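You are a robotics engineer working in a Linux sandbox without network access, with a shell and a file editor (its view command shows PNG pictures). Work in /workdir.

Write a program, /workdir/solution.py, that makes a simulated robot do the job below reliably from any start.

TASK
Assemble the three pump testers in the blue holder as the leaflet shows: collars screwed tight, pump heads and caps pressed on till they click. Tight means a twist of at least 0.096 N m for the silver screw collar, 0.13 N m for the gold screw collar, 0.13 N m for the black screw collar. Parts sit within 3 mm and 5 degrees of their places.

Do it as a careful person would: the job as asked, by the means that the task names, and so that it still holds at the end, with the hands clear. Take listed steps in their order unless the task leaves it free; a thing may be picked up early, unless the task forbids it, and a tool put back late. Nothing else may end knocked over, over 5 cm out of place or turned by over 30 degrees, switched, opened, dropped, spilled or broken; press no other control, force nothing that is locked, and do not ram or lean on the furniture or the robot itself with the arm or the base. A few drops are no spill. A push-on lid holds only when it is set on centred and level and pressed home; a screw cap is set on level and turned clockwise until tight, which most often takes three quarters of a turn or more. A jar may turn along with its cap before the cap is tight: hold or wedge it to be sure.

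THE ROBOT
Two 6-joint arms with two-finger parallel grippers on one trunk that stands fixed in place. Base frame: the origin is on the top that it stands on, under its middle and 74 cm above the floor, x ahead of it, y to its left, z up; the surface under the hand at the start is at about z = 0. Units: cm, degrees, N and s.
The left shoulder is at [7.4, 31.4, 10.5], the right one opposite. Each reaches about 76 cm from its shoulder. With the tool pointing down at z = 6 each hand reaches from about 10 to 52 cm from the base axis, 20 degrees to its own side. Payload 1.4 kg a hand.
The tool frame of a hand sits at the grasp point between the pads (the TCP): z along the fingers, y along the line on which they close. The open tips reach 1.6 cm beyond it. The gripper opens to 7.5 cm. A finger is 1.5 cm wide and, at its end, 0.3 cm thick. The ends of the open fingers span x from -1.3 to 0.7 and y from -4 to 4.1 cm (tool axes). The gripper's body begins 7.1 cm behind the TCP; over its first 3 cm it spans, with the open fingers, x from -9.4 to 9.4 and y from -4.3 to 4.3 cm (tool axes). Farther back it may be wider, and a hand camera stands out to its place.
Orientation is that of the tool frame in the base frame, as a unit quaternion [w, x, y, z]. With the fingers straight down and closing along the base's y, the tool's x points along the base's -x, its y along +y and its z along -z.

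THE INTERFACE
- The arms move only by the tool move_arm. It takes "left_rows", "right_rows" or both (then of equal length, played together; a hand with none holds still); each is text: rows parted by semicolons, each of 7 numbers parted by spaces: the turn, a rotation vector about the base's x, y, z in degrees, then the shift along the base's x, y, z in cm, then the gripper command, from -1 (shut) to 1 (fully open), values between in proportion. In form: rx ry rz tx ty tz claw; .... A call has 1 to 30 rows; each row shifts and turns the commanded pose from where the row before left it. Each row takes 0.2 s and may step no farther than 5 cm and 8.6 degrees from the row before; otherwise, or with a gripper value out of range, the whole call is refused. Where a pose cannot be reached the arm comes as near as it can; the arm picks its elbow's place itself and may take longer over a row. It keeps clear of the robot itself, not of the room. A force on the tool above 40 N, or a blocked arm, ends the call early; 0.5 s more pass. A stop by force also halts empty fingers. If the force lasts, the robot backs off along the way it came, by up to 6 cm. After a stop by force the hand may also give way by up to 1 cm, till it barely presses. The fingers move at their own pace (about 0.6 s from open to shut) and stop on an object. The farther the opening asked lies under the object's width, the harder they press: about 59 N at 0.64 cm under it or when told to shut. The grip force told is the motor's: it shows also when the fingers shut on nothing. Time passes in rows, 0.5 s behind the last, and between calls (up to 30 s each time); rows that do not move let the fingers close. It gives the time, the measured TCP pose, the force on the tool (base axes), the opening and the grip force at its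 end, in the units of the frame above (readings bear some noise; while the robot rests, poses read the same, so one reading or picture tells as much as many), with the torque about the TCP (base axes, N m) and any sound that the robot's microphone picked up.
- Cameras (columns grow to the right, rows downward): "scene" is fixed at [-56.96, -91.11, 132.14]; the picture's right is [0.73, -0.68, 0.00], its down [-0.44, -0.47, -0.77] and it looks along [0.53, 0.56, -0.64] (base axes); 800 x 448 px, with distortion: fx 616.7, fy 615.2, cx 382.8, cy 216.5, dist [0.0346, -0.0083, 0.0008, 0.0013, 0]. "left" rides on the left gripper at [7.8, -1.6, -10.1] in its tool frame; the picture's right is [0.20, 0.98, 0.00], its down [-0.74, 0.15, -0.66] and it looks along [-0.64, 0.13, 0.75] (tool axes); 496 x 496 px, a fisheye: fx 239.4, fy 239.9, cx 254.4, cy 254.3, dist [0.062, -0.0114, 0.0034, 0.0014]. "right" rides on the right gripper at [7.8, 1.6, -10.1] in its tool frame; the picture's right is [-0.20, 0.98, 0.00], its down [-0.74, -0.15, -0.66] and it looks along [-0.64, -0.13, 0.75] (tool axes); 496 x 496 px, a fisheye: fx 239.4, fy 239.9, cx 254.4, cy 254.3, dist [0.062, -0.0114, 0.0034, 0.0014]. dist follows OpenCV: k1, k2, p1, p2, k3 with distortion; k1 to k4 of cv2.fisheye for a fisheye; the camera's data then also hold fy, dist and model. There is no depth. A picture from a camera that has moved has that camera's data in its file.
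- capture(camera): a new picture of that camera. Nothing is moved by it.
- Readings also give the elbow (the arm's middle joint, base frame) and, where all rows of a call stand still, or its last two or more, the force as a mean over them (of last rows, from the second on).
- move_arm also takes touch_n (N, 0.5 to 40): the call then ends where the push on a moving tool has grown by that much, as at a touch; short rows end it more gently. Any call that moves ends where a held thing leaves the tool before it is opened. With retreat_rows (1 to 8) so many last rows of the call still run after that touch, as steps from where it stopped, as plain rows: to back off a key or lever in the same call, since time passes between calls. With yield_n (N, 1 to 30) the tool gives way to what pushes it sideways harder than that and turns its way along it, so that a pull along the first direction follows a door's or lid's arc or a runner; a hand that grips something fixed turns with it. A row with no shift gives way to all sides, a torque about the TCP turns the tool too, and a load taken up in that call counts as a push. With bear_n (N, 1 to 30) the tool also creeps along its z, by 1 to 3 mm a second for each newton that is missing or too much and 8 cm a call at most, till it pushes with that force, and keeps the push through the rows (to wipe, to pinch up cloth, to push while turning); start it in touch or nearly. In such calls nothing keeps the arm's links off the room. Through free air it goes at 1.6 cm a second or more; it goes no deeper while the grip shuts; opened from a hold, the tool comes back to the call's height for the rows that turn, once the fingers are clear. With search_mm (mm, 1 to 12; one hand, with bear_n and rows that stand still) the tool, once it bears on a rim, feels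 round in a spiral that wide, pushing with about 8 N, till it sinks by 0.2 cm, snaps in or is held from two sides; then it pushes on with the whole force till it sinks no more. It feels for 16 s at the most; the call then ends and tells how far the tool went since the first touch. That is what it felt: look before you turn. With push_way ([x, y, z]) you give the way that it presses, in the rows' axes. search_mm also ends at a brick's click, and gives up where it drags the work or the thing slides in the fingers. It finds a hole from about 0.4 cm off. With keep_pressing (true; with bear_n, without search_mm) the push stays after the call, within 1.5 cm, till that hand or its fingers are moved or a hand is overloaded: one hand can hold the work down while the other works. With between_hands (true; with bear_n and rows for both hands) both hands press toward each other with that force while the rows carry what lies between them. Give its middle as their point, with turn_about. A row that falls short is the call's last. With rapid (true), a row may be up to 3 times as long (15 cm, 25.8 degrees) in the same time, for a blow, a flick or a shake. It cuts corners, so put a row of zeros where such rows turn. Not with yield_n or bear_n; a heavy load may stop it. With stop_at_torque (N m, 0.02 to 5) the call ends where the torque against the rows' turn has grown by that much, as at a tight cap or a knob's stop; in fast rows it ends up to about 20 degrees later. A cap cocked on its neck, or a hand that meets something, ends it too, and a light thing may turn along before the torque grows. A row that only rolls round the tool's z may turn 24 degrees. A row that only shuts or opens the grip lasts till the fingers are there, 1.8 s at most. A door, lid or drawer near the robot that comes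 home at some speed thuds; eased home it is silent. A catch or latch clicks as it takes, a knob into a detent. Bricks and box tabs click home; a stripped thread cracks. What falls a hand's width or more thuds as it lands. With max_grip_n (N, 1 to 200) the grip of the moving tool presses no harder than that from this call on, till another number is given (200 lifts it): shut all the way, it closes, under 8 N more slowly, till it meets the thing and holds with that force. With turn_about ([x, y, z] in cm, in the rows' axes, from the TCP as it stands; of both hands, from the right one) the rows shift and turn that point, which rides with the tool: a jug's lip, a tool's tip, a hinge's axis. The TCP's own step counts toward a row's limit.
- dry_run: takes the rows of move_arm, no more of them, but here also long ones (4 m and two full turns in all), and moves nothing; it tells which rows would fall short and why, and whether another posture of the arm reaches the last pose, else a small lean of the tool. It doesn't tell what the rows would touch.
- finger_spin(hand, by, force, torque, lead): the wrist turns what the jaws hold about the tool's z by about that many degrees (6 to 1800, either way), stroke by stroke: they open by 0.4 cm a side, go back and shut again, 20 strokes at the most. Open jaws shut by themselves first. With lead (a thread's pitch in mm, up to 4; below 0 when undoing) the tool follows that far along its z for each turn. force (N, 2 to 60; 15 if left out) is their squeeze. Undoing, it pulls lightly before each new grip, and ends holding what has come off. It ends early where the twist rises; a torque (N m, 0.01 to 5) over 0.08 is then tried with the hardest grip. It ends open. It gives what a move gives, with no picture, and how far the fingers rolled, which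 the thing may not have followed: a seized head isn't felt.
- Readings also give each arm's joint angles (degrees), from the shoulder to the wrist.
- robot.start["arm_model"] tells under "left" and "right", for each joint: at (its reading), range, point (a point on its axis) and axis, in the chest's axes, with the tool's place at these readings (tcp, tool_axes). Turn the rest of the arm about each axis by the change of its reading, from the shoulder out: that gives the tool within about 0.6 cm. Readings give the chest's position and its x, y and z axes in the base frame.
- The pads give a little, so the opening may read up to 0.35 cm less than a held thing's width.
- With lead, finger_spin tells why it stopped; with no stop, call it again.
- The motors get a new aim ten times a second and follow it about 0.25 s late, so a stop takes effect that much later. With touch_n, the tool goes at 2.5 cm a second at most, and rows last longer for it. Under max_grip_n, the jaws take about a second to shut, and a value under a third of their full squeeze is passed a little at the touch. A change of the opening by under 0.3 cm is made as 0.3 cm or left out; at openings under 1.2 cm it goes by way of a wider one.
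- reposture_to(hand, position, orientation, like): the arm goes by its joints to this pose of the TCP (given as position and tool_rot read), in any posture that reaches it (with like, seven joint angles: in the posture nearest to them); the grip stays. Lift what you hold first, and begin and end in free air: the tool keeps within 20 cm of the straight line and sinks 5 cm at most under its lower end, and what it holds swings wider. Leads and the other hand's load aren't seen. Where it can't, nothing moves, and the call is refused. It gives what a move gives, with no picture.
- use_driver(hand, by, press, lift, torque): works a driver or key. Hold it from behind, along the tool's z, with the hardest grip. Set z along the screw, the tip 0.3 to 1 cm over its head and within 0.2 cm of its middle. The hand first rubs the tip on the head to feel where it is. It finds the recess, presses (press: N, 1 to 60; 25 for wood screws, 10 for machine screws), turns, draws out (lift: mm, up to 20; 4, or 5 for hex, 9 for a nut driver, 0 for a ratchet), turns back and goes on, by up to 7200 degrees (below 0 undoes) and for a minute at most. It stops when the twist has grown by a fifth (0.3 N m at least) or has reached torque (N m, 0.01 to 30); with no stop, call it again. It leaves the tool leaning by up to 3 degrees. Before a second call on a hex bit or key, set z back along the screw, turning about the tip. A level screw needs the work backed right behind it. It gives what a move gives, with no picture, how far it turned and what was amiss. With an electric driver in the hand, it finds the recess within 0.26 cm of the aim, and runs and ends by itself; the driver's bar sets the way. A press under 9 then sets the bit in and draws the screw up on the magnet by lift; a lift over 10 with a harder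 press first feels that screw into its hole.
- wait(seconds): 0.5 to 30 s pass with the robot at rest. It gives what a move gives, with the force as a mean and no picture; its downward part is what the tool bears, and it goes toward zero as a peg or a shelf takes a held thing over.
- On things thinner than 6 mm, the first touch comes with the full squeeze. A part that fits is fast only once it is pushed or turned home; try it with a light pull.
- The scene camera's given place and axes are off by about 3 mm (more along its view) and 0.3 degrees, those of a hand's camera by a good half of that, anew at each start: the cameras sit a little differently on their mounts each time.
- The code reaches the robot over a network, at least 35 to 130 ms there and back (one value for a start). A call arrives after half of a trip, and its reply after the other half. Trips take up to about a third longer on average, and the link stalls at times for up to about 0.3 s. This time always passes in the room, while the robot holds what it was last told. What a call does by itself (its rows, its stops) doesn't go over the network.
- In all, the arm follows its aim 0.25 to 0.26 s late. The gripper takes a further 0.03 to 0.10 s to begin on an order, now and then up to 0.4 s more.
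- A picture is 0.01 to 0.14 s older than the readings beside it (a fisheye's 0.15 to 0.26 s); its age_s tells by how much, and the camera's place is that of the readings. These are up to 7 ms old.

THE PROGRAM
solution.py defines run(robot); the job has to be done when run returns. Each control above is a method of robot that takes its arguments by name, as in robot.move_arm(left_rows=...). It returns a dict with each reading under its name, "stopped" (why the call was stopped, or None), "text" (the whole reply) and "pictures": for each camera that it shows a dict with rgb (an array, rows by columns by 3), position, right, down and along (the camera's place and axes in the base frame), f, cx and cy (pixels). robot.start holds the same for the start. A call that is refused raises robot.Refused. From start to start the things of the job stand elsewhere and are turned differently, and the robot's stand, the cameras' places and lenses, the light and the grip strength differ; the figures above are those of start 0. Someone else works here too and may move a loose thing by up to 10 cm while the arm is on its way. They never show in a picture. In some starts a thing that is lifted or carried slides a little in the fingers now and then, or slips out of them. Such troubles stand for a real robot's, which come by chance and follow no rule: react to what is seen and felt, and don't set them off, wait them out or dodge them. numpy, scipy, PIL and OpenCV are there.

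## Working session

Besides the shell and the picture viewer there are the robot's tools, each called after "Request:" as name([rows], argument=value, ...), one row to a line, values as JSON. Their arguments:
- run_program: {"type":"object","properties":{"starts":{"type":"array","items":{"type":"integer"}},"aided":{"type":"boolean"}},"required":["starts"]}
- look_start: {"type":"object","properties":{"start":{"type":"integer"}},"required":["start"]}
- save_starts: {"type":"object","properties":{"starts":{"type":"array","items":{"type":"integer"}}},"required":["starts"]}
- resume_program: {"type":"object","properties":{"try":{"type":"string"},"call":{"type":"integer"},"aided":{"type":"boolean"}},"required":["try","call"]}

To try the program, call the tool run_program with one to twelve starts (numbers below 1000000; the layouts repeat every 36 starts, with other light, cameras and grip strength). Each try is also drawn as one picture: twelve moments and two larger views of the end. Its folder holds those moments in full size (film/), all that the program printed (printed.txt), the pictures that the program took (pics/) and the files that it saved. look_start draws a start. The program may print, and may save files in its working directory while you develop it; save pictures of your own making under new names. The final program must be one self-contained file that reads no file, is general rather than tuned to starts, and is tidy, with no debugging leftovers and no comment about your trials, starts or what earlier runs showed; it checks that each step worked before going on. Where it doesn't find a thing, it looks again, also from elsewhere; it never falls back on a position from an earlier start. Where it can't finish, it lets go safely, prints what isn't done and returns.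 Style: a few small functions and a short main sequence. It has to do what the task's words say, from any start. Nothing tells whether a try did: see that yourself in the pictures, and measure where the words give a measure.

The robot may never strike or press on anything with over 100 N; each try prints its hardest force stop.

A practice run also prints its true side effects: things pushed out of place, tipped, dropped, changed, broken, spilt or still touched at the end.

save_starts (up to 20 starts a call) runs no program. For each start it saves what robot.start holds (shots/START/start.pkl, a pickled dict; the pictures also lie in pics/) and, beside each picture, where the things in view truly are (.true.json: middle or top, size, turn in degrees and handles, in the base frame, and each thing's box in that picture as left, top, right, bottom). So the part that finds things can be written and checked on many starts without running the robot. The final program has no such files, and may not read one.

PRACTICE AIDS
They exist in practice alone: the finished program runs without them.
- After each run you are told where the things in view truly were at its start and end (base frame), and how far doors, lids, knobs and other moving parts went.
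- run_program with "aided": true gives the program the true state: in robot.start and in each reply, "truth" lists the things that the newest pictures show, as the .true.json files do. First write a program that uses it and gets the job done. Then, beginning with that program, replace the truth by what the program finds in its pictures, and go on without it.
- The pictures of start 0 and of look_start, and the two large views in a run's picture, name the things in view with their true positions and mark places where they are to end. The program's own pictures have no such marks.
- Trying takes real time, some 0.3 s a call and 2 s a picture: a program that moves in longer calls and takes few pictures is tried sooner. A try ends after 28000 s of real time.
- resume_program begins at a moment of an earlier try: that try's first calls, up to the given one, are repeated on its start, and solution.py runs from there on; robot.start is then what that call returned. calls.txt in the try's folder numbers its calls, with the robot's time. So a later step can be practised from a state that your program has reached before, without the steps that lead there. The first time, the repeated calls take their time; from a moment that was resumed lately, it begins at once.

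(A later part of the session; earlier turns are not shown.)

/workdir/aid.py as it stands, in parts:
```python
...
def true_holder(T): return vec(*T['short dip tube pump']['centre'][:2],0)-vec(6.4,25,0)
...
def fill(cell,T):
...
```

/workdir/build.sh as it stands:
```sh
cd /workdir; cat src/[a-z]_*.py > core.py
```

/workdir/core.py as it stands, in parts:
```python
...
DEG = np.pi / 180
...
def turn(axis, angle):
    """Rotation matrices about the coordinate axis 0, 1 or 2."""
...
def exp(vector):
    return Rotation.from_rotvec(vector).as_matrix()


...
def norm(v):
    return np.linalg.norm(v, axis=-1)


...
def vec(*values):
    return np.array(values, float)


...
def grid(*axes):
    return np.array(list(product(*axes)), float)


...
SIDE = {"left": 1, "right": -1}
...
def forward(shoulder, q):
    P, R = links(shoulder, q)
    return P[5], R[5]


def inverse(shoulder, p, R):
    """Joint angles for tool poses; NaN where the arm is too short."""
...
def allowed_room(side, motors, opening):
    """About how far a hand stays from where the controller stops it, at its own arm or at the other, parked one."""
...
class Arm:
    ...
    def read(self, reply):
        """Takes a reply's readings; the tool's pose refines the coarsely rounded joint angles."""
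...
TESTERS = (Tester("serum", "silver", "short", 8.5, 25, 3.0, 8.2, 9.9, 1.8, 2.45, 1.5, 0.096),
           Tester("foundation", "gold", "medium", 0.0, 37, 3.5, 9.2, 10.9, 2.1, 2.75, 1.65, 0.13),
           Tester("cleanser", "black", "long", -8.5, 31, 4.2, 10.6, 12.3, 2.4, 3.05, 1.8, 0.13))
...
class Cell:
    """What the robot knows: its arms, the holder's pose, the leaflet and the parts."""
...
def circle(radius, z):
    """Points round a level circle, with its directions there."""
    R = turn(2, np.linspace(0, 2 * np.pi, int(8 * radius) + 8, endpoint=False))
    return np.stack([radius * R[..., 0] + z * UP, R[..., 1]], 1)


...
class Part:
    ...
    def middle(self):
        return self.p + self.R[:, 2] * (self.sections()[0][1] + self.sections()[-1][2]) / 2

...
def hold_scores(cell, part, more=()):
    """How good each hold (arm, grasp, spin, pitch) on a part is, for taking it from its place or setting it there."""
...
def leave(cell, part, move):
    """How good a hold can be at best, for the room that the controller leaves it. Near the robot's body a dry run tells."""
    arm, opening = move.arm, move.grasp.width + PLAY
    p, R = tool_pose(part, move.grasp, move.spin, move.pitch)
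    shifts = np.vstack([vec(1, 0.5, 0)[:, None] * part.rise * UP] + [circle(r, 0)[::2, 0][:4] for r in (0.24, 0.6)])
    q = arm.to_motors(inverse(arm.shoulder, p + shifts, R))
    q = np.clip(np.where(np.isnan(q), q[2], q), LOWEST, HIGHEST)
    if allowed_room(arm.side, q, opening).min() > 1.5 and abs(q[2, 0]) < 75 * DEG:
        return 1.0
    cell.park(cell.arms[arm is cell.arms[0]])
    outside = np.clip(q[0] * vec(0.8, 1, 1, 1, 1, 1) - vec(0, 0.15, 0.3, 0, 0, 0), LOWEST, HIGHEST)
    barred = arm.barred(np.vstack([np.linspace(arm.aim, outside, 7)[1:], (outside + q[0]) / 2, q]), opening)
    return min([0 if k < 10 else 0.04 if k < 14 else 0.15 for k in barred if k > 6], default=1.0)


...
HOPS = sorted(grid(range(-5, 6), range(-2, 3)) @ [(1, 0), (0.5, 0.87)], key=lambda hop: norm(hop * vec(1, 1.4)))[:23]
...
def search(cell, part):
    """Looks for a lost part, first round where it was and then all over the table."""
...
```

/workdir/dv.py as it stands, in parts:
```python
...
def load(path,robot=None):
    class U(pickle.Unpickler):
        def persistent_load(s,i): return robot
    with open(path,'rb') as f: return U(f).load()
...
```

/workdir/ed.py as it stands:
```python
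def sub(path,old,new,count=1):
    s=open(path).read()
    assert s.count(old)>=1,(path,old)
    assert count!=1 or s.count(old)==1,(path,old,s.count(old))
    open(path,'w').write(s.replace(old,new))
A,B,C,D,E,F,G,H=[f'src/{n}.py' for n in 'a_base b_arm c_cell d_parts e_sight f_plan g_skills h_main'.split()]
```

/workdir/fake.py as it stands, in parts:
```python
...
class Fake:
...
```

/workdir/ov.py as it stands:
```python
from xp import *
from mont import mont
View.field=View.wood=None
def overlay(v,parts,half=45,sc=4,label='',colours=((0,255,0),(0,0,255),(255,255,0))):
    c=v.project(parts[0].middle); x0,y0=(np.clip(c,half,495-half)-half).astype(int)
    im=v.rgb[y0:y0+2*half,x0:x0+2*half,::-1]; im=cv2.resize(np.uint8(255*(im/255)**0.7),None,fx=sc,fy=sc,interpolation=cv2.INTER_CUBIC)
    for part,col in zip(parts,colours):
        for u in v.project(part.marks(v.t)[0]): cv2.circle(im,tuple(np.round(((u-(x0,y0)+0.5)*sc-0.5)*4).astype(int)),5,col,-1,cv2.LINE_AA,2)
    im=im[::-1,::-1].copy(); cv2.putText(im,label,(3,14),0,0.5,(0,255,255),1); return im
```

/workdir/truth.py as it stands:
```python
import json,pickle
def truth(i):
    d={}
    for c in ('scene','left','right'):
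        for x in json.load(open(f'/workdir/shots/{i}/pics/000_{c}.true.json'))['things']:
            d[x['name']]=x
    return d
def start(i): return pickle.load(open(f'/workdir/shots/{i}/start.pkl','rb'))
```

```bash
cd /workdir; python3 - <<'EOF'
from ed import *
sub(F,"[circle(r, 0)[::2, 0][:4] for r in (0.24, 0.6)])","[r * turn(2, np.arange(4) * np.pi / 2)[..., 0] for r in (0.25, 0.6)])")
s=open('fake.py').read()
if 'dry_run' not in s:
    s+='''    def dry_run(s,**k):
        for n,side in SIDE.items():
            if n+'_rows' in k:
                p,R=forward(vec(6,30*side,10.5),s.q[n]); bad=[]
                for i,row in enumerate(k[n+'_rows'].split(';')):
                    v=np.array(row.split(),float); p=p+v[3:6]; R=exp(v[:3]*DEG)@R
                    q=inverse(vec(6,30*side,10.5),p,R)
                    if np.isfinite(q).all() and allowed_room(side,q[None],(v[6]+1)*3.75)[0]<0: bad.append(str(i+1))
        s.dry=getattr(s,'dry',0)+1
        return dict(text=f"left hand would fall short: row {', '.join(bad)} (row {bad[0]}: the arm would meet the robot's body; short by" if bad else 'every row is in reach')
'''
    open('fake.py','w').write(s)
EOF
sh build.sh; cat > s6.py <<'EOF'
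import sys,time
from core import *
import core,aid,dv,os
from fake import Fake
from truth import truth
np.set_printoptions(precision=1,suppress=True,linewidth=200)
for i in map(int,sys.argv[1:]):
    r=Fake(i); cell=Cell(r); T=truth(i); T.update(dv.load(f'cells/{i}.pkl')[1] if os.path.exists(f'cells/{i}.pkl') else {}); h=aid.true_holder(T); cell.holder=vec(h[0],h[1],0); aid.fill(cell,T); cell.unknown_height=0
    out=[]
    for p in cell.parts:
        if p.p is not None and p.on_table and p.middle[0]<18:
            s=hold_scores(cell,p)
            if s.max()<0.6: out.append(f'{p} {p.middle[:2]} L {s[0].max():.2f} R {s[1].max():.2f}')
    print(i,' | '.join(out),flush=True)
EOF
python3 s6.py $(seq 0 17) > o1.txt & python3 s6.py $(seq 18 35) > o2.txt; wait; cat o1.txt o2.txt
```

```text
0 
1 
2 
3 
4 
5 
6 
7 
8 
9 
10 
18 
19 
20 Traceback (most recent call last):
  File "/workdir/s6.py", line 8, in <module>
    r=Fake(i); cell=Cell(r); T=truth(i); T.update(dv.load(f'cells/{i}.pkl')[1] if os.path.exists(f'cells/{i}.pkl') else {}); h=aid.true_holder(T); cell.holder=vec(h[0],h[1],0); aid.fill(cell,T); cell.unknown_height=0
                                                                                                                               ~~~~~~~~~~~~~~~^^^
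  File "/workdir/aid.py", line 6, in true_holder
    def true_holder(T): return vec(*T['short dip tube pump']['centre'][:2],0)-vec(6.4,25,0)
                                    ~^^^^^^^^^^^^^^^^^^^^^^^
KeyError: 'short dip tube pump'
Traceback (most recent call last):
  File "/workdir/s6.py", line 8, in <module>
    r=Fake(i); cell=Cell(r); T=truth(i); T.update(dv.load(f'cells/{i}.pkl')[1] if os.path.exists(f'cells/{i}.pkl') else {}); h=aid.true_holder(T); cell.holder=vec(h[0],h[1],0); aid.fill(cell,T); cell.unknown_height=0
                                                                                                                               ~~~~~~~~~~~~~~~^^^
  File "/workdir/aid.py", line 6, in true_holder
    def true_holder(T): return vec(*T['short dip tube pump']['centre'][:2],0)-vec(6.4,25,0)
                                    ~^^^^^^^^^^^^^^^^^^^^^^^
KeyError: 'short dip tube pump'
```

```bash
cd /workdir; cat aid.py truth.py; ls cells shots | tr '\n' ' '; python3 -c "
from truth import truth
for i in range(36):
    T=truth(i); print(i,len(T),[(k[:18],[round(x,1) for x in v['centre'][:2]]) for k,v in T.items() if v['centre'][0]<14.5 and 'leaflet' not in k])
"
```

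```text
from core import *
NAMES={}
for t in TESTERS:
    NAMES.update({('bottle',t):f'{t.bottle} tester bottle',('pump',t):f'{t.pump} dip tube pump',('collar',t):f'{t.colour} screw collar',('head',t):f'{t.colour} pump head',('cap',t):f'{t.colour} rimmed cap'})
def name(part): return NAMES[part.kind,part.tester]
def true_holder(T): return vec(*T['short dip tube pump']['centre'][:2],0)-vec(6.4,25,0)
def regauge(cell,T):
    h=true_holder(T); d=h[:2]-cell.holder[:2]
    cell.holder[:2]+=d
    for a in cell.arms: a.calibration[22:24]+=d
    for v in cell.views: v.R,v.t=v.arm.camera(v.motors,v.arm.calibration)
def set_part(part,x,capyaw=None):
    c=np.array(x['centre'],float); part.R=turn(2,x['yaw']*DEG); part.p=vec(c[0],c[1],0)
    if part.kind=='pump': part.p[2]=RACK_TOP
    if part.kind=='bottle': part.R=part.R@turn(2,np.pi/2)
    if part.kind=='cap':
        part.R=turn(2,x['yaw']*DEG if capyaw is None else capyaw)@turn(1,np.pi/2); part.p=vec(c[0],c[1],part.sections()[0][0])-2.5*part.R[:,2]
def fill(cell,T):
    cell.parts=[Part(k,t) for k in KINDS for t in TESTERS]
    for p in cell.parts:
        if name(p) in T: set_part(p,T[name(p)])
    if 'tester leaflet' in T:
        x=T['tester leaflet']; yaw=(x['yaw']+90)*DEG
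        cell.leaflet=vec(x['centre'][0]-9.6*np.cos(yaw),x['centre'][1]-9.6*np.sin(yaw),yaw)
    cell.unexplored=[]
import json,pickle
def truth(i):
    d={}
    for c in ('scene','left','right'):
        for x in json.load(open(f'/workdir/shots/{i}/pics/000_{c}.true.json'))['things']:
            d[x['name']]=x
    return d
def start(i): return pickle.load(open(f'/workdir/shots/{i}/start.pkl','rb'))
cells: 0.pkl 1.pkl 101.pkl 13.pkl 15.pkl 19.pkl 2.pkl 20.pkl 25.pkl 3.pkl 31.pkl 32.pkl 33.pkl 4.pkl 6.pkl 7.pkl 8.pkl  shots: 0 1 10 11 12 13 14 15 16 17 18 19 2 20 21 22 23 24 25 26 27 28 29 3 30 31 32 33 34 35 4 5 6 7 8 9 0 16 [('foundation tester ', [7.9, 9.1]), ('black pump head', [13.0, 45.3])]
1 16 [('foundation tester ', [12.1, -9.9]), ('gold screw collar', [14.0, 22.7]), ('black pump head', [14.3, 16.8])]
2 16 []
3 16 [('serum tester bottl', [5.9, 15.5]), ('black rimmed cap', [12.2, 0.8])]
4 16 [('silver rimmed cap', [10.3, 46.3]), ('black rimmed cap', [9.4, -9.0])]
5 16 [('silver pump head', [6.7, 8.5]), ('black rimmed cap', [14.3, -52.1])]
6 16 [('gold screw collar', [12.0, 16.2]), ('black pump head', [13.2, 24.9])]
7 16 [('serum tester bottl', [13.7, -47.7]), ('black pump head', [11.3, -6.5])]
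8 16 [('silver pump head', [13.8, 33.4]), ('gold pump head', [13.1, 21.5])]
9 16 []
10 16 [('foundation tester ', [9.6, -9.5]), ('gold pump head', [12.5, 22.6]), ('gold rimmed cap', [9.2, 3.5])]
11 16 [('silver rimmed cap', [8.8, 4.9])]
12 16 [('gold screw collar', [12.7, -13.1]), ('gold rimmed cap', [13.1, 5.5]), ('black screw collar', [11.3, -50.3])]
13 16 [('gold screw collar', [8.3, -12.3]), ('gold rimmed cap', [8.7, 48.8])]
14 16 [('gold rimmed cap', [9.9, 14.8]), ('black screw collar', [12.2, -2.3])]
15 16 [('gold pump head', [14.3, 46.4]), ('black rimmed cap', [10.8, -6.3])]
16 16 []
17 16 [('silver pump head', [13.3, 0.7]), ('silver rimmed cap', [10.5, 9.2])]
18 16 [('serum tester bottl', [11.3, -8.7]), ('silver rimmed cap', [14.0, 41.4]), ('black rimmed cap', [11.6, 3.1])]
19 16 [('silver screw colla', [10.7, -9.3]), ('black screw collar', [13.9, 0.2])]
20 16 [('silver pump head', [13.6, 17.7]), ('silver rimmed cap', [8.9, 43.2]), ('gold rimmed cap', [9.2, 10.5])]
21 16 [('silver pump head', [14.2, 24.7]), ('silver rimmed cap', [11.0, 5.7]), ('gold screw collar', [13.3, 13.6]), ('gold pump head', [10.9, 19.6])]
22 16 [('serum tester bottl', [7.9, -5.2])]
23 16 [('black rimmed cap', [9.6, -14.4])]
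24 16 [('silver rimmed cap', [7.9, 16.3]), ('black pump head', [13.9, 11.8])]
25 16 [('serum tester bottl', [7.0, -6.5]), ('silver pump head', [11.9, 9.9]), ('black pump head', [14.2, 26.7]), ('black rimmed cap', [11.5, 0.4])]
26 16 [('foundation tester ', [12.6, -8.6]), ('silver pump head', [11.4, 23.7])]
27 16 [('black screw collar', [10.1, -5.3]), ('black rimmed cap', [10.8, -13.3])]
28 16 [('cleanser tester bo', [8.7, -10.4]), ('silver pump head', [14.1, 32.3]), ('gold rimmed cap', [13.8, 13.2])]
29 16 [('silver pump head', [13.7, -9.8]), ('gold rimmed cap', [6.6, 10.3])]
30 16 [('serum tester bottl', [2.8, -9.6])]
31 16 [('gold screw collar', [6.6, -7.1]), ('black pump head', [12.9, 26.7])]
32 16 [('silver screw colla', [11.7, -1.9])]
33 16 [('serum tester bottl', [12.2, -15.1])]
34 16 [('silver rimmed cap', [7.0, 8.1]), ('black pump head', [7.1, 1.7]), ('black rimmed cap', [14.4, -18.7])]
35 16 [('serum tester bottl', [13.0, -22.2]), ('foundation tester ', [10.0, -7.7]), ('silver pump head', [12.8, 43.7]), ('silver rimmed cap', [12.5, 13.5]), ('black screw collar', [13.1, 5.5])]
```

```bash
cd /workdir; python3 -c "
from truth import truth
for i in (10,11,21): print(i,list(truth(i)))
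for i in range(36):
    T=truth(i); print(i,[k for k in ('short dip tube pump','medium dip tube pump','long dip tube pump','tester leaflet') if k not in T],end=' ')
"
```

```text
10 ['serum tester bottle', 'short dip tube pump', 'foundation tester bottle', 'medium dip tube pump', 'cleanser tester bottle', 'long dip tube pump', 'silver screw collar', 'silver pump head', 'silver rimmed cap', 'gold screw collar', 'gold pump head', 'gold rimmed cap', 'black screw collar', 'black pump head', 'black rimmed cap', 'tester leaflet']
11 ['serum tester bottle', 'foundation tester bottle', 'medium dip tube pump', 'cleanser tester bottle', 'long dip tube pump', 'silver screw collar', 'silver pump head', 'silver rimmed cap', 'gold screw collar', 'gold pump head', 'gold rimmed cap', 'black screw collar', 'black pump head', 'black rimmed cap', 'tester leaflet', 'carton leaflet']
21 ['serum tester bottle', 'foundation tester bottle', 'medium dip tube pump', 'cleanser tester bottle', 'long dip tube pump', 'silver screw collar', 'silver pump head', 'silver rimmed cap', 'gold screw collar', 'gold pump head', 'gold rimmed cap', 'black screw collar', 'black pump head', 'black rimmed cap', 'tester leaflet', 'carton leaflet']
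0 [] 1 [] 2 ['tester leaflet'] 3 [] 4 [] 5 [] 6 [] 7 [] 8 [] 9 [] 10 [] 11 ['short dip tube pump'] 12 [] 13 ['tester leaflet'] 14 [] 15 [] 16 ['long dip tube pump'] 17 [] 18 [] 19 [] 20 [] 21 ['short dip tube pump'] 22 [] 23 [] 24 ['short dip tube pump'] 25 ['tester leaflet'] 26 [] 27 [] 28 [] 29 [] 30 ['long dip tube pump'] 31 ['tester leaflet'] 32 ['tester leaflet'] 33 [] 34 [] 35 [] 
```

```bash
cd /workdir; python3 - <<'EOF'
from ed import *
sub('aid.py',"def true_holder(T): return vec(*T['short dip tube pump']['centre'][:2],0)-vec(6.4,25,0)","def true_holder(T): return next(vec(*T[n]['centre'][:2],0)-vec(6.4,t.rack_y,0) for t in TESTERS if (n:=t.pump+' dip tube pump') in T)")
sub('s6.py','s.max()<0.6','s.max()<0.75')
EOF
python3 s6.py $(seq 0 17) > o1.txt & python3 s6.py $(seq 18 35) > o2.txt; wait; cat o1.txt o2.txt | grep L; grep -n "held up" -B9 runs/033_start75/trace.txt | grep "PICK\|!!\|settle" | cut -c1-200 | head -16
```

```text
6 foundation bottle [ 15.7 -29.5] L 0.72 R 0.61
26 serum head [11.4 23.7] L 0.53 R 0.18
31 cleanser head [12.9 26.7] L 0.74 R 0.41
175-[188 334] PICK serum bottle left at [ 5.25 15.71  4.1 ] grasp 1 pitch 5 spin 210 score 0.50 RELAY [17.44 61.26  4.1 ] T-B [0.38 0.   0.  ] tilt 0/0
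180-[193 355]    settle approach [ 5.91 15.51 13.3 ] miss [ 0.1   0.09 -0.13] rot [ 0.31  0.02 -0.25] lines 2 bias [ 0.95  0.47  1.   -0.9   0.58  0.9 ]
181-[198 368]    settle approach [ 5.91 15.51  8.3 ] miss [ 0.14 -0.11 -0.64] rot [ 0.04 -0.44  0.08] lines 5 bias [ 0.82  1.    1.   -1.   -0.57  0.55]
185-[200 372] PICK serum bottle left at [ 5.94 15.44  4.1 ] grasp 1 pitch 5 spin 150 score 0.50 RELAY [16.38 55.28  4.1 ] T-B [-0.4   0.27  0.  ] tilt 0/0
190-[204 390]    settle approach [ 5.74 15.37 13.3 ] miss [-0.06  0.04 -0.11] rot [ 0.   -0.19  0.15] lines 1 bias [-0.4  -0.09  0.32 -0.24 -0.23 -0.54]
191-[209 403]    settle approach [ 5.74 15.37  8.3 ] miss [ 0.04 -0.04 -0.73] rot [ 0.15 -0.04 -0.17] lines 5 bias [-0.02  1.    1.   -1.   -0.34  0.31]
195-[211 407] PICK serum bottle left at [ 5.69 15.31  4.1 ] grasp 1 pitch 10 spin 255 score 0.49 RELAY [17.35 53.5   4.1 ] T-B [-0.05  0.39  0.  ] tilt 0/0
200-[215 426]    settle approach [ 6.   15.54 13.29] miss [ 0.04  0.05 -0.  ] rot [-0.27  0.26  0.35] lines 1 bias [ 0.53 -0.36  0.2  -0.1   0.31  0.15]
201-[220 439]    settle approach [ 6.   15.54  8.29] miss [ 0.09  0.18 -0.62] rot [ 0.92 -0.49  0.23] lines 5 bias [ 0.14  1.    1.   -1.   -0.95 -0.51]
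205-[222 444] PICK serum bottle left at [ 6.14 15.47  4.1 ] grasp 1 pitch 30 spin 225 score 0.44 RELAY [16.23 58.81  4.1 ] T-B [-0.51  0.14  0.  ] tilt 0/0
210-[226 461]    settle approach [ 5.86 15.27 13.18] miss [-0.02  0.1  -0.02] rot [ 0.27 -0.13  0.22] lines 1 bias [-0.43  0.14 -0.07  0.39 -0.35 -0.58]
211-[231 472]   !! left hand out of reach, approached as far as the arm can: row 1 (row 1: the arm would meet the robot's body; short by 0.3 cm and 1.0 degrees) | stopped: None
212-[231 472]    settle approach [ 5.86 15.27  8.18] miss [-0.57  0.89 -0.92] rot [ 2.57  1.44 -0.98] lines 5 bias [-0.56  0.83  1.    1.    1.   -1.  ]
```

```bash
cd /workdir; cat r1.py r3.py db.py | cut -c1-260
```

```text
"""has_slid estimators against the truth"""
import db,sys,glob,pickle,os
from db import *
from core import *
import core
np.set_printoptions(precision=2,suppress=True,linewidth=200)
rows=[]
for run in sys.argv[2:]:
    S=db.load(run,['has_slid']); seenn={}
    for s in S:
        arm=s['v'].arm; part=arm.part; cell=s['cell']
        if part is None: continue
        x=s['truth'].get(aid.name(part))
        if not x or x['n']<s['view']['n']-1 or abs(part.R[2,2])<0.9: continue
        seat=part.seated(cell)
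        if norm((part.p-seat.p)[:2])>2: continue
        k=seenn[str(part)]=seenn.get(str(part),0)+1
        if k>2: continue
        v=db.pix(s); p,R=arm.pose(); L=np.array([unit(np.cross(UP,R[:,1])),R[:,1],UP]); hiding=cell.part_solids([part])
        shift=as_seen(cell,v,seat).p-seat.p
        T=np.array(x['centre'])-s['off']+shift
        al=np.linspace(-0.9,0.9,25); up=np.linspace(-1.2,1.2,33); ac=np.array([-0.16,-0.08,0,0.08,0.16])
        M=np.c_[grid(al,ac,up)@L,np.zeros((len(al)*len(ac)*len(up),3))]
        sc=edge_fit(part,v,M,hiding).reshape(len(al),len(ac),len(up))
        ray=L@(v.t-part.middle)
        rows.append(dict(run=run,n=s['view']['n'],kind=part.kind,name=str(part),k=k,err=L@(T-part.middle),sc=sc.astype(np.float32),ray=ray,tilt=x['tilt'],btilt=np.degrees(np.arccos(min(1,part.R[2,2]))),paint=paint_fit(part,v)))
    print(run,len(rows),flush=True)
pickle.dump(rows,open(sys.argv[1],'wb'))
import pickle,numpy as np
np.set_printoptions(precision=2,suppress=True,linewidth=200)
rows=pickle.load(open('r1a.pkl','rb'))+pickle.load(open('r1b.pkl','rb'))
for kind in('bottle','pump','collar','cap'):
    R=sorted([r for r in rows if r['kind']==kind and r['k']==1],key=lambda r:r['err'][2])
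    print(kind,len(R))
    for r in R[:5]+R[-2:]: print('   ',r['run'],r['n'],r['name'],r['err'],r['tilt'],'%.0f'%r['btilt'],r['ray'])
    for r in sorted(R,key=lambda r:-abs(r['err'][0]))[:3]: print('  a',r['run'],r['n'],r['name'],r['err'],r['tilt'],'%.0f'%r['btilt'],r['ray'])
"""load the recorded shots of a traced run"""
import pickle,cv2,glob
from ov import *
import tr as _tr
import importlib,core
def load(run,callers=None):
    out=[]
    files=sorted((f for f in glob.glob(f'runs/{run}/pics/*.png') if '/000_' not in f),key=lambda f:int(f.split('/')[-1].split('_')[0]))
    S=pickle.load(open(f'runs/{run}/shots.pkl','rb')); files=files[len(files)-len(S):]
    for s,f in zip(S,files):
        assert f.endswith(s['arm']+'.png'); f=[f]
        if callers and s['caller'] not in callers: continue
        s['cell']=cell=_tr.unlight(s['cell']); v=View.__new__(View); v.__dict__.update(s['view']); del v.n
        v.arm=cell.arms[s['arm']=='right']; s['file']=f[0]; s['v']=v; s['run']=run
        s['p']=cell.parts[s['part']] if s['part'] is not None else None
        out.append(s)
    return out
def pix(s):
    v=s['v']; v.rgb=cv2.imread(s['file'])[...,::-1].astype(np.float32); v.field=v.wood=None; return v
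def tpos(s,part=None):
    x=s['truth'].get(aid.name(part or s['p'])); return np.array(x['centre'])-s['off'],x
```

```bash
cd /workdir; n=$(grep -n "PICK serum cap" runs/033_start79/trace.txt | head -1 | cut -d: -f1); tail -n +$n runs/033_start79/trace.txt | grep "PICK\|HOLD\|PECK\|GAUGE\|as_seen\|lean\|INSERTED\|SLID\|Trying" | cut -c1-150 | head -75
```

```text
[1158 2032] PICK serum cap left at [17.75  6.46  1.44] grasp 0 pitch 70 spin 7 score 0.63  T-B [-0.01  0.3  -0.04] tilt 90/90
[1169 2059]   HOLD serum cap held [3.36 0.1  2.24] T-B [ 0.08 -0.21  0.05] (along 0.11 across 0.20) tilt 90/90
[1177 2073]   as_seen gauge shift [-0.  0. -0.] edges 0 
[1177 2073]   lean [-0.74  3.04]
[1185 2088]   GAUGE serum cap e 0.00 TRUE [-0.23  0.36  5.  ] tilt 3
[1190 2099]   PECK serum cap gate 4.30 -> -0.97 True at [0.06 0.15] TRUE [0.19 0.36 3.3 ] tilt 2
[1194 2105]   PECK serum cap gate 1.40 -> 0.37 False at [-0.16  0.02] TRUE [-0.09  0.11  1.8 ] tilt 2
[1198 2114]   PECK serum cap gate 1.40 -> 0.33 False at [-0.18 -0.03] TRUE [-0.25  0.26  1.7 ] tilt 2
[1207 2128]   PECK serum cap gate 1.40 -> -0.44 False at [ 0.06 -0.13] TRUE [ 0.18 -0.06  1.  ] tilt 3
[1212 2139]   PECK serum cap gate 1.40 -> 0.27 False at [-0.17  0.1 ] TRUE [-0.13  0.34  1.7 ] tilt 2
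[1218 2150]   PECK serum cap gate 1.40 -> 0.08 False at [-0.21 -0.5 ] TRUE [-0.28 -0.25  1.5 ] tilt 3
[1221 2156]   PECK serum cap gate 1.40 -> 0.27 False at [0.11 0.11] TRUE [0.18 0.34 1.7 ] tilt 3
[1227 2165]   PECK serum cap gate 1.40 -> 0.53 False at [ 0.06 -0.25] TRUE [ 0.08 -0.03  1.9 ] tilt 3
[1232 2175]   PECK serum cap gate 1.40 -> 0.07 False at [-0.44  0.14] TRUE [-0.35  0.28  1.5 ] tilt 3
[1237 2185]   PECK serum cap gate 1.40 -> 0.05 False at [-0.49 -0.39] TRUE [-0.48 -0.21  1.5 ] tilt 3
[1241 2193]   PECK serum cap gate 1.40 -> -0.01 False at [ 0.32 -0.05] TRUE [0.35 0.19 1.4 ] tilt 3
[1249 2206]   PECK serum cap gate 1.40 -> -0.00 False at [ 0.23 -0.39] TRUE [ 0.25 -0.19  1.4 ] tilt 3
[1252 2212]   PECK serum cap gate 1.40 -> 0.37 False at [-0.56 -0.2 ] TRUE [-0.43 -0.02  1.8 ] tilt 2
[1256 2220]   PECK serum cap gate 1.40 -> 0.39 False at [0.54 0.02] TRUE [0.57 0.26 1.8 ] tilt 2
[1261 2230]   PECK serum cap gate 1.40 -> 0.09 False at [-0.02  0.38] TRUE [0.04 0.6  1.5 ] tilt 2
[1268 2241]   PECK serum cap gate 1.40 -> 0.25 False at [-0.23 -0.58] TRUE [-0.12 -0.4   1.5 ] tilt 3
[1273 2252]   PECK serum cap gate 1.40 -> 0.25 False at [-0.38  0.37] TRUE [-0.27  0.57  1.5 ] tilt 3
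[1277 2259]   PECK serum cap gate 1.40 -> 0.27 False at [-0.51 -0.6 ] TRUE [-0.43 -0.41  1.5 ] tilt 3
[1282 2269]   PECK serum cap gate 1.40 -> 0.19 False at [0.09 0.15] TRUE [0.09 0.37 1.5 ] tilt 2
[1289 2281]   PECK serum cap gate 1.40 -> 0.18 False at [ 0.3  -0.59] TRUE [ 0.32 -0.31  1.4 ] tilt 2
[1294 2291]   PECK serum cap gate 1.40 -> 0.22 False at [-0.88 -0.05] TRUE [-0.81  0.1   1.5 ] tilt 2
[1298 2299]   PECK serum cap gate 1.40 -> 0.26 False at [-0.76 -0.39] TRUE [-0.77 -0.12  1.5 ] tilt 2
[1303 2308]   PECK serum cap gate 1.40 -> 0.15 False at [0.54 0.01] TRUE [0.57 0.25 1.4 ] tilt 3
[1310 2320]   PECK serum cap gate 1.40 -> 0.21 False at [ 0.53 -0.48] TRUE [ 0.54 -0.27  1.4 ] tilt 2
[1311 2321]   INSERTED serum cap False left e 0.00 at [0.3  0.28 1.99] hops 23 TRUE [ 0.59 -0.05  1.7 ] tilt 2
[1319 2333]   as_seen gauge shift [-0.  0. -0.] edges 0 
[1319 2333]   lean [0.28 0.22]
[1325 2344]   GAUGE serum cap e 0.17 TRUE [-0.09 -0.6   5.5 ] tilt 2
[1330 2355]   PECK serum cap gate 4.30 -> -0.19 False at [-0.07  0.14] TRUE [0.   0.05 4.1 ] tilt 2
[1337 2368]   PECK serum cap gate 4.30 -> -0.85 True at [-0.49 -0.3 ] TRUE [-0.45 -0.33  3.5 ] tilt 1
[1344 2380]   PECK serum cap gate 1.40 -> -0.30 False at [-0.23 -0.21] TRUE [-0.11 -0.07  1.1 ] tilt 2
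[1349 2390]   PECK serum cap gate 1.40 -> 0.13 False at [-0.34  0.21] TRUE [-0.28  0.17  1.5 ] tilt 2
[1356 2402]   PECK serum cap gate 1.40 -> 0.05 False at [0.11 0.28] TRUE [0.13 0.22 1.5 ] tilt 2
[1360 2409]   PECK serum cap gate 1.40 -> 0.06 False at [-0.31  0.3 ] TRUE [-0.26  0.36  1.5 ] tilt 2
[1365 2419]   PECK serum cap gate 1.40 -> -0.29 False at [-0.23 -0.12] TRUE [-0.21 -0.05  1.1 ] tilt 2
[1370 2430]   PECK serum cap gate 1.40 -> 0.05 False at [-0.05  0.27] TRUE [0.04 0.32 1.5 ] tilt 2
[1377 2441]   PECK serum cap gate 1.40 -> -0.09 False at [ 0.09 -0.13] TRUE [ 0.09 -0.08  1.3 ] tilt 2
[1381 2449]   PECK serum cap gate 1.40 -> 0.28 False at [-0.5  0.3] TRUE [-0.47  0.28  1.7 ] tilt 2
[1386 2459]   PECK serum cap gate 1.40 -> 0.30 False at [-0.46 -0.26] TRUE [-0.43 -0.22  1.7 ] tilt 2
[1391 2469]   PECK serum cap gate 1.40 -> 0.06 False at [0.17 0.12] TRUE [0.33 0.19 1.5 ] tilt 2
[1397 2478]   PECK serum cap gate 1.40 -> 0.05 False at [ 0.3  -0.14] TRUE [ 0.29 -0.12  1.4 ] tilt 2
[1402 2488]   PECK serum cap gate 1.40 -> 0.10 False at [-0.76  0.08] TRUE [-0.68  0.22  1.5 ] tilt 2
[1405 2494]   PECK serum cap gate 1.40 -> 0.49 False at [0.48 0.22] TRUE [0.54 0.26 1.9 ] tilt 2
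[1410 2504]   PECK serum cap gate 1.40 -> 0.07 False at [-0.25  0.53] TRUE [-0.13  0.55  1.5 ] tilt 2
[1417 2516]   PECK serum cap gate 1.40 -> -0.16 False at [-0.08 -0.23] TRUE [-0.02 -0.17  1.2 ] tilt 2
[1422 2526]   PECK serum cap gate 1.40 -> 0.06 False at [-0.35  0.52] TRUE [-0.33  0.58  1.5 ] tilt 2
[1426 2534]   PECK serum cap gate 1.40 -> 0.07 False at [-0.42 -0.2 ] TRUE [-0.43 -0.22  1.5 ] tilt 2
[1432 2546]   PECK serum cap gate 1.40 -> 0.07 False at [0.07 0.42] TRUE [0.17 0.51 1.5 ] tilt 2
[1439 2558]   PECK serum cap gate 1.40 -> 0.01 False at [ 0.02 -0.29] TRUE [ 0.06 -0.28  1.4 ] tilt 2
[1444 2567]   PECK serum cap gate 1.40 -> 0.08 False at [-0.84  0.26] TRUE [-0.76  0.34  1.5 ] tilt 2
[1450 2579]   PECK serum cap gate 1.40 -> 0.07 False at [-0.68 -0.12] TRUE [-0.73 -0.18  1.5 ] tilt 2
[1454 2587]   PECK serum cap gate 1.40 -> 0.07 False at [0.47 0.31] TRUE [0.55 0.35 1.5 ] tilt 2
[1459 2594]   PECK serum cap gate 1.40 -> 0.46 False at [ 0.59 -0.06] TRUE [ 0.6  -0.04  1.9 ] tilt 2
[1460 2595]   INSERTED serum cap False left e 0.17 at [ 0.37 -0.17  2.17] hops 47 TRUE [ 0.58 -0.18  2.  ] tilt 1
[1468 2605]   as_seen gauge shift [ 0.23  0.02 -0.05] edges 28 
[1468 2605]   lean [-1.74  1.01]
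[1475 2619]   GAUGE serum cap e 0.22 TRUE [0.25 0.18 4.8 ] tilt 2
[1479 2627]   PECK serum cap gate 4.30 -> -0.86 True at [-0.03 -0.05] TRUE [ 0.13 -0.02  3.4 ] tilt 2
[1484 2636]   PECK serum cap gate 1.40 -> 0.22 False at [-0.06 -0.03] TRUE [ 0.04 -0.07  1.6 ] tilt 2
[1488 2644]   PECK serum cap gate 1.40 -> 0.53 False at [-0.32  0.  ] TRUE [-0.18 -0.09  2.  ] tilt 2
[1496 2657]   PECK serum cap gate 1.40 -> -0.03 False at [ 0.19 -0.01] TRUE [ 0.27 -0.06  1.4 ] tilt 2
[1502 2668]   PECK serum cap gate 1.40 -> -0.01 False at [-0.22  0.16] TRUE [-0.14  0.05  1.5 ] tilt 2
[1507 2679]   PECK serum cap gate 1.40 -> 0.16 False at [-0.18 -0.21] TRUE [-0.13 -0.17  1.6 ] tilt 2
[1511 2686]   PECK serum cap gate 1.40 -> 0.05 False at [-0.09  0.31] TRUE [0.06 0.29 1.5 ] tilt 2
[1519 2700]   PECK serum cap gate 1.40 -> -0.08 False at [-0.03 -0.12] TRUE [ 0.14 -0.24  1.4 ] tilt 2
[1523 2708]   PECK serum cap gate 1.40 -> 0.58 False at [-0.63  0.11] TRUE [-0.55  0.16  2.  ] tilt 2
[1527 2715]   PECK serum cap gate 1.40 -> 0.08 False at [-0.64 -0.21] TRUE [-0.61 -0.34  1.5 ] tilt 2
[1531 2723]   PECK serum cap gate 1.40 -> 0.07 False at [0.21 0.27] TRUE [0.29 0.3  1.5 ] tilt 2
[1538 2734]   PECK serum cap gate 1.40 -> -0.01 False at [ 0.15 -0.26] TRUE [ 0.23 -0.2   1.4 ] tilt 2
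[1543 2745]   PECK serum cap gate 1.40 -> 0.14 False at [-0.76 -0.05] TRUE [-0.68 -0.03  1.5 ] tilt 2
```

```bash
cd /workdir; cat > s7.py <<'EOF'
import re,glob,sys,collections
import numpy as np
rows=[]
for f in sorted(sum([glob.glob(f'runs/{r}_*/trace.txt') for r in sys.argv[1:]],[])):
    cur=None
    for l in open(f):
        if m:=re.search(r'PICK (\w+) (\w+) (\w+) at .* grasp (\d) pitch (-?\d+)',l): cur=dict(run=f.split('/')[1],name=m[1],kind=m[2],arm=m[3],pitch=int(m[5]),pecks=[],ins=[],edges=[]); rows.append(cur)
        elif m:=re.search(r'PECK .* gate ([\d.]+) -> (-?[\d.]+) (\w+) at .* TRUE \[ *(\S+) +(\S+) +(\S+) *\] tilt (\d+)',l): cur['pecks'].append((float(m[1]),float(m[2]),m[3]=='True',*map(float,m.group(4,5,6,7))))
        elif m:=re.search(r'INSERTED .* (True|False)',l): cur['ins'].append(m[1][0])
        elif m:=re.search(r'as_seen gauge .* edges (\d+)',l): cur['edges'].append(int(m[1]))
        elif 'does not click' in l: cur['ins'].append('noclick')
for kind in('bottle','pump','collar','head','cap'):
    G=collections.defaultdict(list)
    for r in rows:
        if r['kind']==kind and r['pecks']: G[r['pitch']].append(str(sum(not p[2] for p in r['pecks']))+'!'*r['ins'].count('F')+'c'*r['ins'].count('noclick')+'e'*(min(r['edges'],default=99)<26))
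    print(kind)
    for k in sorted(G): print('  ',k,' '.join(G[k]))
EOF
python3 s7.py 031 032 033
```

```text
bottle
   -15 23!!e
   15 0 0 2 0 0 0 6 0 2 3 2 0 1 2 0 0 0 0 2 4 0 0 1 2 0 0 2 0 0 0 0! 0 0 0 0 0 0 0 0 0 0 0 0 1 0 11! 0 0 0 0 0 0 0 0 44! 0 2 0 0 6 0
   20 0 0 12! 0 1 5
   25 0 0 0 0 0
   40 12 0
   45 0 3
   50 2
pump
   30 0 0 0 0 0 0 0 0 0 0 0 0 0 0 0 0 0 0 0 0 0 0 0 0 0 0 0 0 0 0 0 0 0 0 0 0 0 0 0 0 0 0 0 0 0 0 0 0 0 0 0 0 0 0 0 0 0 0 0 0 0 0 0! 0 0 0
   35 0 0 0 0
   40 0 0
   45 0 0
   50 1 0
   55 6
collar
   5 2 3
   10 0
   15 0 0 0 2 23 0 5 19 0 0 2 0 0 0 2 0 0 2 0 5 2 5 2 2 2 5 9 3 0 5 0 5 2 0 5 0 25! 6 3 0 0 2 5 0 0 0 5 5 3 2 5 4 5 14 0 5 5 0 0
   20 0 2 2 21
   25 0 2 0 4 0 2
   30 0 2
   35 0 0 0
head
   -35 2c 0
   -20 0
   -15 12c 3!!! 3
   -10 1 1
   5 6c
   10 0 0 0
   15 0 2 0 2 0 0 23 1c 2 0 0 0 0 0 0 0 0 0 2 0 0 0 0 0 0 0 0 0 0 0 0 0 4 0 0 0 0 0 0 0 5! 0
   20 2 0 0 4 0
   25 0c 0 0 2e 3 0 0
   30 0 0 0
cap
   -60 0 56!e
   -55 9c 2 0e 2 0c 5c
   50 0
   55 0c 0 18c 4e 9c 0 0ce 0 0 5 0 5 3 0 0 0 0 0 0 8e 2 1c
   60 0ce
   65 0e 1e 0 30!!ce 1
   70 4e 1e 4e 0e 0ce 70!!!e 4ce
   75 0ce 0 0ce
   80 8ce
```

```bash
cd /workdir; cat >> s7.py <<'EOF'
np.set_printoptions(precision=2,suppress=True,linewidth=200)
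print()
for kind,gate in (('bottle',2.6),('collar',2.7),('collar',1.4),('head',0.8),('cap',4.3),('cap',1.4)):
    first=np.array([[p for p in r['pecks'] if abs(p[0]-gate)<0.01][0] for r in rows if r['kind']==kind and any(abs(p[0]-gate)<0.01 for p in r['pecks'])],float)
    allp=np.array([p for r in rows if r['kind']==kind for p in r['pecks'] if abs(p[0]-gate)<0.01],float)
    print(kind,gate,'first: n',len(first),'pass',first[:,2].mean().round(2),'TRUE mean',first[:,3:5].mean(0),'sd',first[:,3:5].std(0),'| failed first mean',first[first[:,2]==0,3:5].mean(0))
    f=allp[allp[:,2]==0]; rad=np.hypot(f[:,3],f[:,4])
    print('    fails: true stall height hist',dict(zip(*[x.tolist() for x in np.unique(np.round(f[:,5]-gate,1),return_counts=True)])))
    print('    fail radius pct',np.percentile(rad,[2,5,10,25,50]),' believed depth pct',np.percentile(f[:,1],[2,10,50,90,98]))
EOF
python3 s7.py 031 032 033 | tail -18
```

```text
bottle 2.6 first: n 78 pass 0.71 TRUE mean [ 0.01 -0.02] sd [0.16 0.11] | failed first mean [-0.05 -0.04]
    fails: true stall height hist {-0.2: 2, -0.1: 9, 0.0: 120, 0.1: 19, 0.8: 1}
    fail radius pct [0.1  0.12 0.18 0.25 0.41]  believed depth pct [-0.27 -0.21 -0.06  0.07  0.25]
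collar 2.7 first: n 77 pass 0.97 TRUE mean [-0.04 -0.03] sd [0.17 0.21] | failed first mean [-0.29  0.41]
    fails: true stall height hist {0.2: 1, 0.3: 4, 0.4: 11, 0.5: 4}
    fail radius pct [0.67 1.16 1.21 1.29 1.34]  believed depth pct [0.58 1.08 1.17 1.28 1.31]
collar 1.4 first: n 76 pass 0.43 TRUE mean [-0.07 -0.07] sd [0.14 0.16] | failed first mean [-0.15 -0.13]
    fails: true stall height hist {-0.2: 1, -0.1: 13, 0.0: 5, 0.1: 181, 0.2: 20, 0.3: 1}
    fail radius pct [0.11 0.14 0.16 0.29 0.4 ]  believed depth pct [-0.05  0.08  0.15  0.21  0.26]
head 0.8 first: n 69 pass 0.72 TRUE mean [-0.01 -0.01] sd [0.15 0.16] | failed first mean [-0.04 -0.08]
    fails: true stall height hist {-1.5: 1, -1.4: 1, -1.2: 3, -0.7: 9, -0.6: 14, -0.5: 2, -0.4: 3, -0.2: 2, 0.0: 42, 3.7: 1, 5.3: 1, 5.8: 1}
    fail radius pct [0.02 0.1  0.12 0.26 0.39]  believed depth pct [-0.22 -0.03  0.02  0.53  1.65]
cap 4.3 first: n 48 pass 0.92 TRUE mean [ 0.02 -0.  ] sd [0.27 0.18] | failed first mean [-0.15 -0.21]
    fails: true stall height hist {-0.2: 1, 0.0: 12, 0.5: 1, 0.7: 1}
    fail radius pct [0.07 0.1  0.18 0.58 0.94]  believed depth pct [-0.15 -0.03  0.    0.27  0.64]
cap 1.4 first: n 48 pass 0.54 TRUE mean [-0.05 -0.02] sd [0.24 0.17] | failed first mean [-0.13 -0.05]
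    fails: true stall height hist {-0.4: 3, -0.3: 4, -0.2: 5, -0.1: 5, 0.0: 110, 0.1: 76, 0.2: 9, 0.3: 10, 0.4: 3, 0.5: 10, 0.6: 2}
    fail radius pct [0.11 0.14 0.21 0.32 0.49]  believed depth pct [-0.29 -0.04  0.06  0.27  0.52]
```

```bash
cd /workdir; cat >> s7.py <<'EOF'
print()
for kind,gate in (('bottle',2.6),('collar',1.4),('head',0.8),('cap',1.4)):
  for arm in('left','right'):
    first=np.array([[p for p in r['pecks'] if abs(p[0]-gate)<0.01][0] for r in rows if r['kind']==kind and r['arm']==arm and r['pitch']>0 and any(abs(p[0]-gate)<0.01 for p in r['pecks'])],float)
    print(kind,arm,len(first),'median',np.median(first[:,3:5],0),'mean',first[:,3:5].mean(0),'sd',first[:,3:5].std(0),'pass',first[:,2].mean().round(2))
EOF
python3 s7.py 032 033 | tail -8; python3 -c "
from core import *
print(np.round(HOPS,2).tolist())"; grep -h "PECK.*collar gate 1.40" runs/033_start44/trace.txt | cut -c1-130 | head -34
```

```text
bottle left 36 median [ 0.01 -0.01] mean [ 0.08 -0.04] sd [0.14 0.05] pass 0.83
bottle right 23 median [0.   0.01] mean [-0.03  0.05] sd [0.09 0.1 ] pass 0.65
collar left 32 median [-0.01 -0.11] mean [-0.05 -0.15] sd [0.13 0.16] pass 0.38
collar right 25 median [-0.1  -0.02] mean [-0.09 -0.04] sd [0.16 0.14] pass 0.36
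head left 34 median [0. 0.] mean [-0.03  0.02] sd [0.12 0.09] pass 0.85
head right 12 median [-0.04  0.06] mean [-0.03  0.01] sd [0.04 0.16] pass 0.92
cap left 22 median [ 0.04 -0.02] mean [ 0.02 -0.03] sd [0.18 0.12] pass 0.64
cap right 13 median [-0.03  0.03] mean [-0.05  0.06] sd [0.25 0.13] pass 0.46
[[0.0, 0.0], [-1.0, 0.0], [1.0, 0.0], [-0.5, 0.87], [-0.5, -0.87], [0.5, 0.87], [0.5, -0.87], [-1.5, 0.87], [-1.5, -0.87], [1.5, 0.87], [1.5, -0.87], [-2.0, 0.0], [2.0, 0.0], [0.0, 1.74], [0.0, -1.74], [-1.0, 1.74], [-1.0, -1.74], [1.0, 1.74], [1.0, -1.74], [-2.5, 0.87], [-2.5, -0.87], [2.5, 0.87], [2.5, -0.87]]
[381 647]   PECK serum collar gate 1.40 -> -0.52 True at [-0.07 -0.09] TRUE [ 0.01 -0.1   0.9 ] tilt 1
[487 824]   PECK foundation collar gate 1.40 -> -0.07 False at [-0.06  0.05] TRUE [-0.2  -0.09  1.3 ] tilt 0
[491 831]   PECK foundation collar gate 1.40 -> 0.11 False at [-0.39  0.09] TRUE [-0.48 -0.13  1.5 ] tilt 0
[495 838]   PECK foundation collar gate 1.40 -> -0.12 False at [ 0.14 -0.02] TRUE [ 0.02 -0.14  1.2 ] tilt 0
[499 846]   PECK foundation collar gate 1.40 -> 0.12 False at [-0.25  0.22] TRUE [-0.3  0.1  1.5] tilt 1
[503 853]   PECK foundation collar gate 1.40 -> 0.12 False at [-0.22 -0.2 ] TRUE [-0.3 -0.4  1.5] tilt 0
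[507 861]   PECK foundation collar gate 1.40 -> 0.13 False at [-0.01  0.25] TRUE [-0.08  0.06  1.5 ] tilt 1
[511 868]   PECK foundation collar gate 1.40 -> 0.13 False at [-0.04 -0.15] TRUE [-0.1 -0.3  1.5] tilt 1
[515 875]   PECK foundation collar gate 1.40 -> 0.14 False at [-0.41  0.23] TRUE [-0.5   0.01  1.5 ] tilt 0
[519 883]   PECK foundation collar gate 1.40 -> 0.11 False at [-0.39 -0.19] TRUE [-0.46 -0.27  1.5 ] tilt 1
[523 890]   PECK foundation collar gate 1.40 -> -0.05 False at [0.24 0.15] TRUE [0.14 0.02 1.3 ] tilt 1
[528 900]   PECK foundation collar gate 1.40 -> 0.14 False at [ 0.34 -0.24] TRUE [ 0.26 -0.33  1.5 ] tilt 1
[532 908]   PECK foundation collar gate 1.40 -> 0.11 False at [-0.44 -0.  ] TRUE [-0.56 -0.07  1.5 ] tilt 1
[536 915]   PECK foundation collar gate 1.40 -> 0.12 False at [0.37 0.03] TRUE [ 0.3 -0.1  1.5] tilt 1
[540 923]   PECK foundation collar gate 1.40 -> 0.12 False at [-0.1   0.48] TRUE [-0.18  0.26  1.5 ] tilt 1
[545 932]   PECK foundation collar gate 1.40 -> 0.13 False at [-0.11 -0.39] TRUE [-0.21 -0.6   1.5 ] tilt 1
[549 940]   PECK foundation collar gate 1.40 -> 0.12 False at [-0.26  0.43] TRUE [-0.4  0.3  1.5] tilt 1
[554 950]   PECK foundation collar gate 1.40 -> 0.13 False at [-0.26 -0.28] TRUE [-0.36 -0.47  1.5 ] tilt 0
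[558 958]   PECK foundation collar gate 1.40 -> 0.11 False at [0.16 0.41] TRUE [0.04 0.21 1.5 ] tilt 1
[563 968]   PECK foundation collar gate 1.40 -> 0.11 False at [ 0.06 -0.4 ] TRUE [ 0.01 -0.64  1.5 ] tilt 1
[568 978]   PECK foundation collar gate 1.40 -> 0.16 False at [-0.61  0.23] TRUE [-0.72  0.05  1.5 ] tilt 1
[572 985]   PECK foundation collar gate 1.40 -> 0.17 False at [-0.59 -0.12] TRUE [-0.68 -0.22  1.6 ] tilt 0
[577 995]   PECK foundation collar gate 1.40 -> 0.11 False at [0.46 0.23] TRUE [0.34 0.12 1.5 ] tilt 1
[581 1002]   PECK foundation collar gate 1.40 -> 0.13 False at [ 0.46 -0.16] TRUE [ 0.4 -0.3  1.5] tilt 1
[602 1037]   PECK foundation collar gate 1.40 -> 0.21 False at [-0.06 -0.05] TRUE [-0.3  -0.05  1.5 ] tilt 2
[606 1044]   PECK foundation collar gate 1.40 -> 0.21 False at [-0.3  -0.11] TRUE [-0.5  -0.09  1.5 ] tilt 2
[610 1052]   PECK foundation collar gate 1.40 -> -0.59 True at [ 0.24 -0.05] TRUE [ 0.  -0.   0.7] tilt 1
[712 1211]   PECK cleanser collar gate 1.40 -> 0.24 False at [-0.11  0.07] TRUE [-0.14 -0.04  1.5 ] tilt 1
[715 1216]   PECK cleanser collar gate 1.40 -> 0.26 False at [-0.35  0.14] TRUE [-0.42  0.07  1.5 ] tilt 1
[719 1223]   PECK cleanser collar gate 1.40 -> 0.22 False at [0.19 0.11] TRUE [0.12 0.08 1.5 ] tilt 1
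[722 1229]   PECK cleanser collar gate 1.40 -> 0.27 False at [-0.18  0.31] TRUE [-0.25  0.22  1.5 ] tilt 1
[726 1236]   PECK cleanser collar gate 1.40 -> 0.20 False at [-0.17 -0.08] TRUE [-0.22 -0.21  1.5 ] tilt 2
[731 1245]   PECK cleanser collar gate 1.40 -> 0.23 False at [0.08 0.34] TRUE [-0.02  0.25  1.5 ] tilt 2
[735 1253]   PECK cleanser collar gate 1.40 -> -0.64 True at [ 0.11 -0.09] TRUE [ 0.01 -0.22  0.6 ] tilt 1
```

```bash
cd /workdir; cat > r4.py <<'EOF'
import pickle,numpy as np
from core import *
np.set_printoptions(precision=2,suppress=True,linewidth=200)
rows=pickle.load(open('r1a.pkl','rb'))+pickle.load(open('r1b.pkl','rb'))
M=grid(np.linspace(-0.9,0.9,25),[-0.16,-0.08,0,0.08,0.16],np.linspace(-1.2,1.2,33)); ok=(abs(M[:,0])<0.61)&(abs(M[:,1])<0.09)&(M[:,2]<1.06)
for kind in('bottle','pump','collar','cap'):
    out=[]
    for r in rows:
        if r['kind']!=kind or r['btilt']>4: continue
        s=r['sc'].ravel()-0.1*np.minimum(norm(M),1)**2-9*~ok; i=s.argmax(); still=s[norm(M)<0.25].max()
        out.append((s[i]-still,s[i],*M[i],*r['err'],r['k']))
    out=np.array(sorted(out)); print(kind,len(out),'score pct',np.percentile(out[:,1],[0,5,25,50]))
    print(out[-9 if kind=='bottle' else -4:])
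    if kind=='bottle':
        o=out[(out[:,-1]==1)&(abs(out[:,7])<1.1)]; print('raw',o[:,5:8].mean(0),o[:,5:8].std(0),'adopt',(o[:,5:8]-o[:,2:5]).mean(0),(o[:,5:8]-o[:,2:5]).std(0))
EOF
python3 r4.py
```

```text
bottle 120 score pct [0.23 0.38 0.45 0.5 ]
[[ 0.11  0.64 -0.38  0.   -0.22 -0.27  0.   -0.29  1.  ]
 [ 0.11  0.54  0.3  -0.08  0.45  0.51 -0.25  0.71  1.  ]
 [ 0.11  0.37  0.15  0.08  0.68  0.67 -0.07  0.88  2.  ]
 [ 0.14  0.55  0.37  0.    0.45  0.7  -0.16  0.51  1.  ]
 [ 0.14  0.45  0.3   0.08  0.75  0.61 -0.14  0.93  1.  ]
 [ 0.14  0.59  0.22  0.    0.45  0.42  0.01  0.42  2.  ]
 [ 0.15  0.47  0.53 -0.08  0.3   0.6   0.07  0.47  1.  ]
 [ 0.15  0.62  0.15  0.    0.45  0.49 -0.04  0.41  1.  ]
 [ 0.17  0.47  0.6   0.    0.68  0.79 -0.26  0.78  1.  ]]
raw [ 0.28 -0.05  0.15] [0.21 0.11 0.29] adopt [ 0.19 -0.05  0.08] [0.11 0.11 0.13]
pump 118 score pct [0.26 0.3  0.33 0.36]
[[ 0.02  0.35 -0.38 -0.08 -0.3  -0.02 -0.29 -0.15  1.  ]
 [ 0.02  0.36 -0.38  0.08  0.    0.15 -0.12 -0.02  2.  ]
 [ 0.03  0.3  -0.38 -0.08 -0.22 -0.07 -0.28 -0.22  2.  ]
 [ 0.04  0.39 -0.23  0.    0.23  0.01 -0.15  0.13  2.  ]]
collar 58 score pct [0.41 0.46 0.5  0.55]
[[ 0.04  0.57  0.37 -0.08  0.3   0.31 -0.27  0.37  1.  ]
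 [ 0.05  0.58  0.37 -0.08  0.38  0.57  0.01  0.29  1.  ]
 [ 0.05  0.62 -0.3   0.08 -0.38 -0.19  0.13 -0.34  1.  ]
 [ 0.07  0.56  0.45 -0.08  0.38  0.57 -0.31  0.39  1.  ]]
cap 84 score pct [0.32 0.35 0.42 0.46]
[[ 0.07  0.44 -0.6   0.08  0.    0.43  0.04  0.01  1.  ]
 [ 0.08  0.42  0.07  0.08 -0.53  0.15 -0.25  0.17  1.  ]
 [ 0.09  0.37 -0.6   0.08 -0.22 -0.05 -0.17 -0.13  2.  ]
 [ 0.09  0.48 -0.53  0.08 -0.22 -0.11  0.36  0.16  2.  ]]
```

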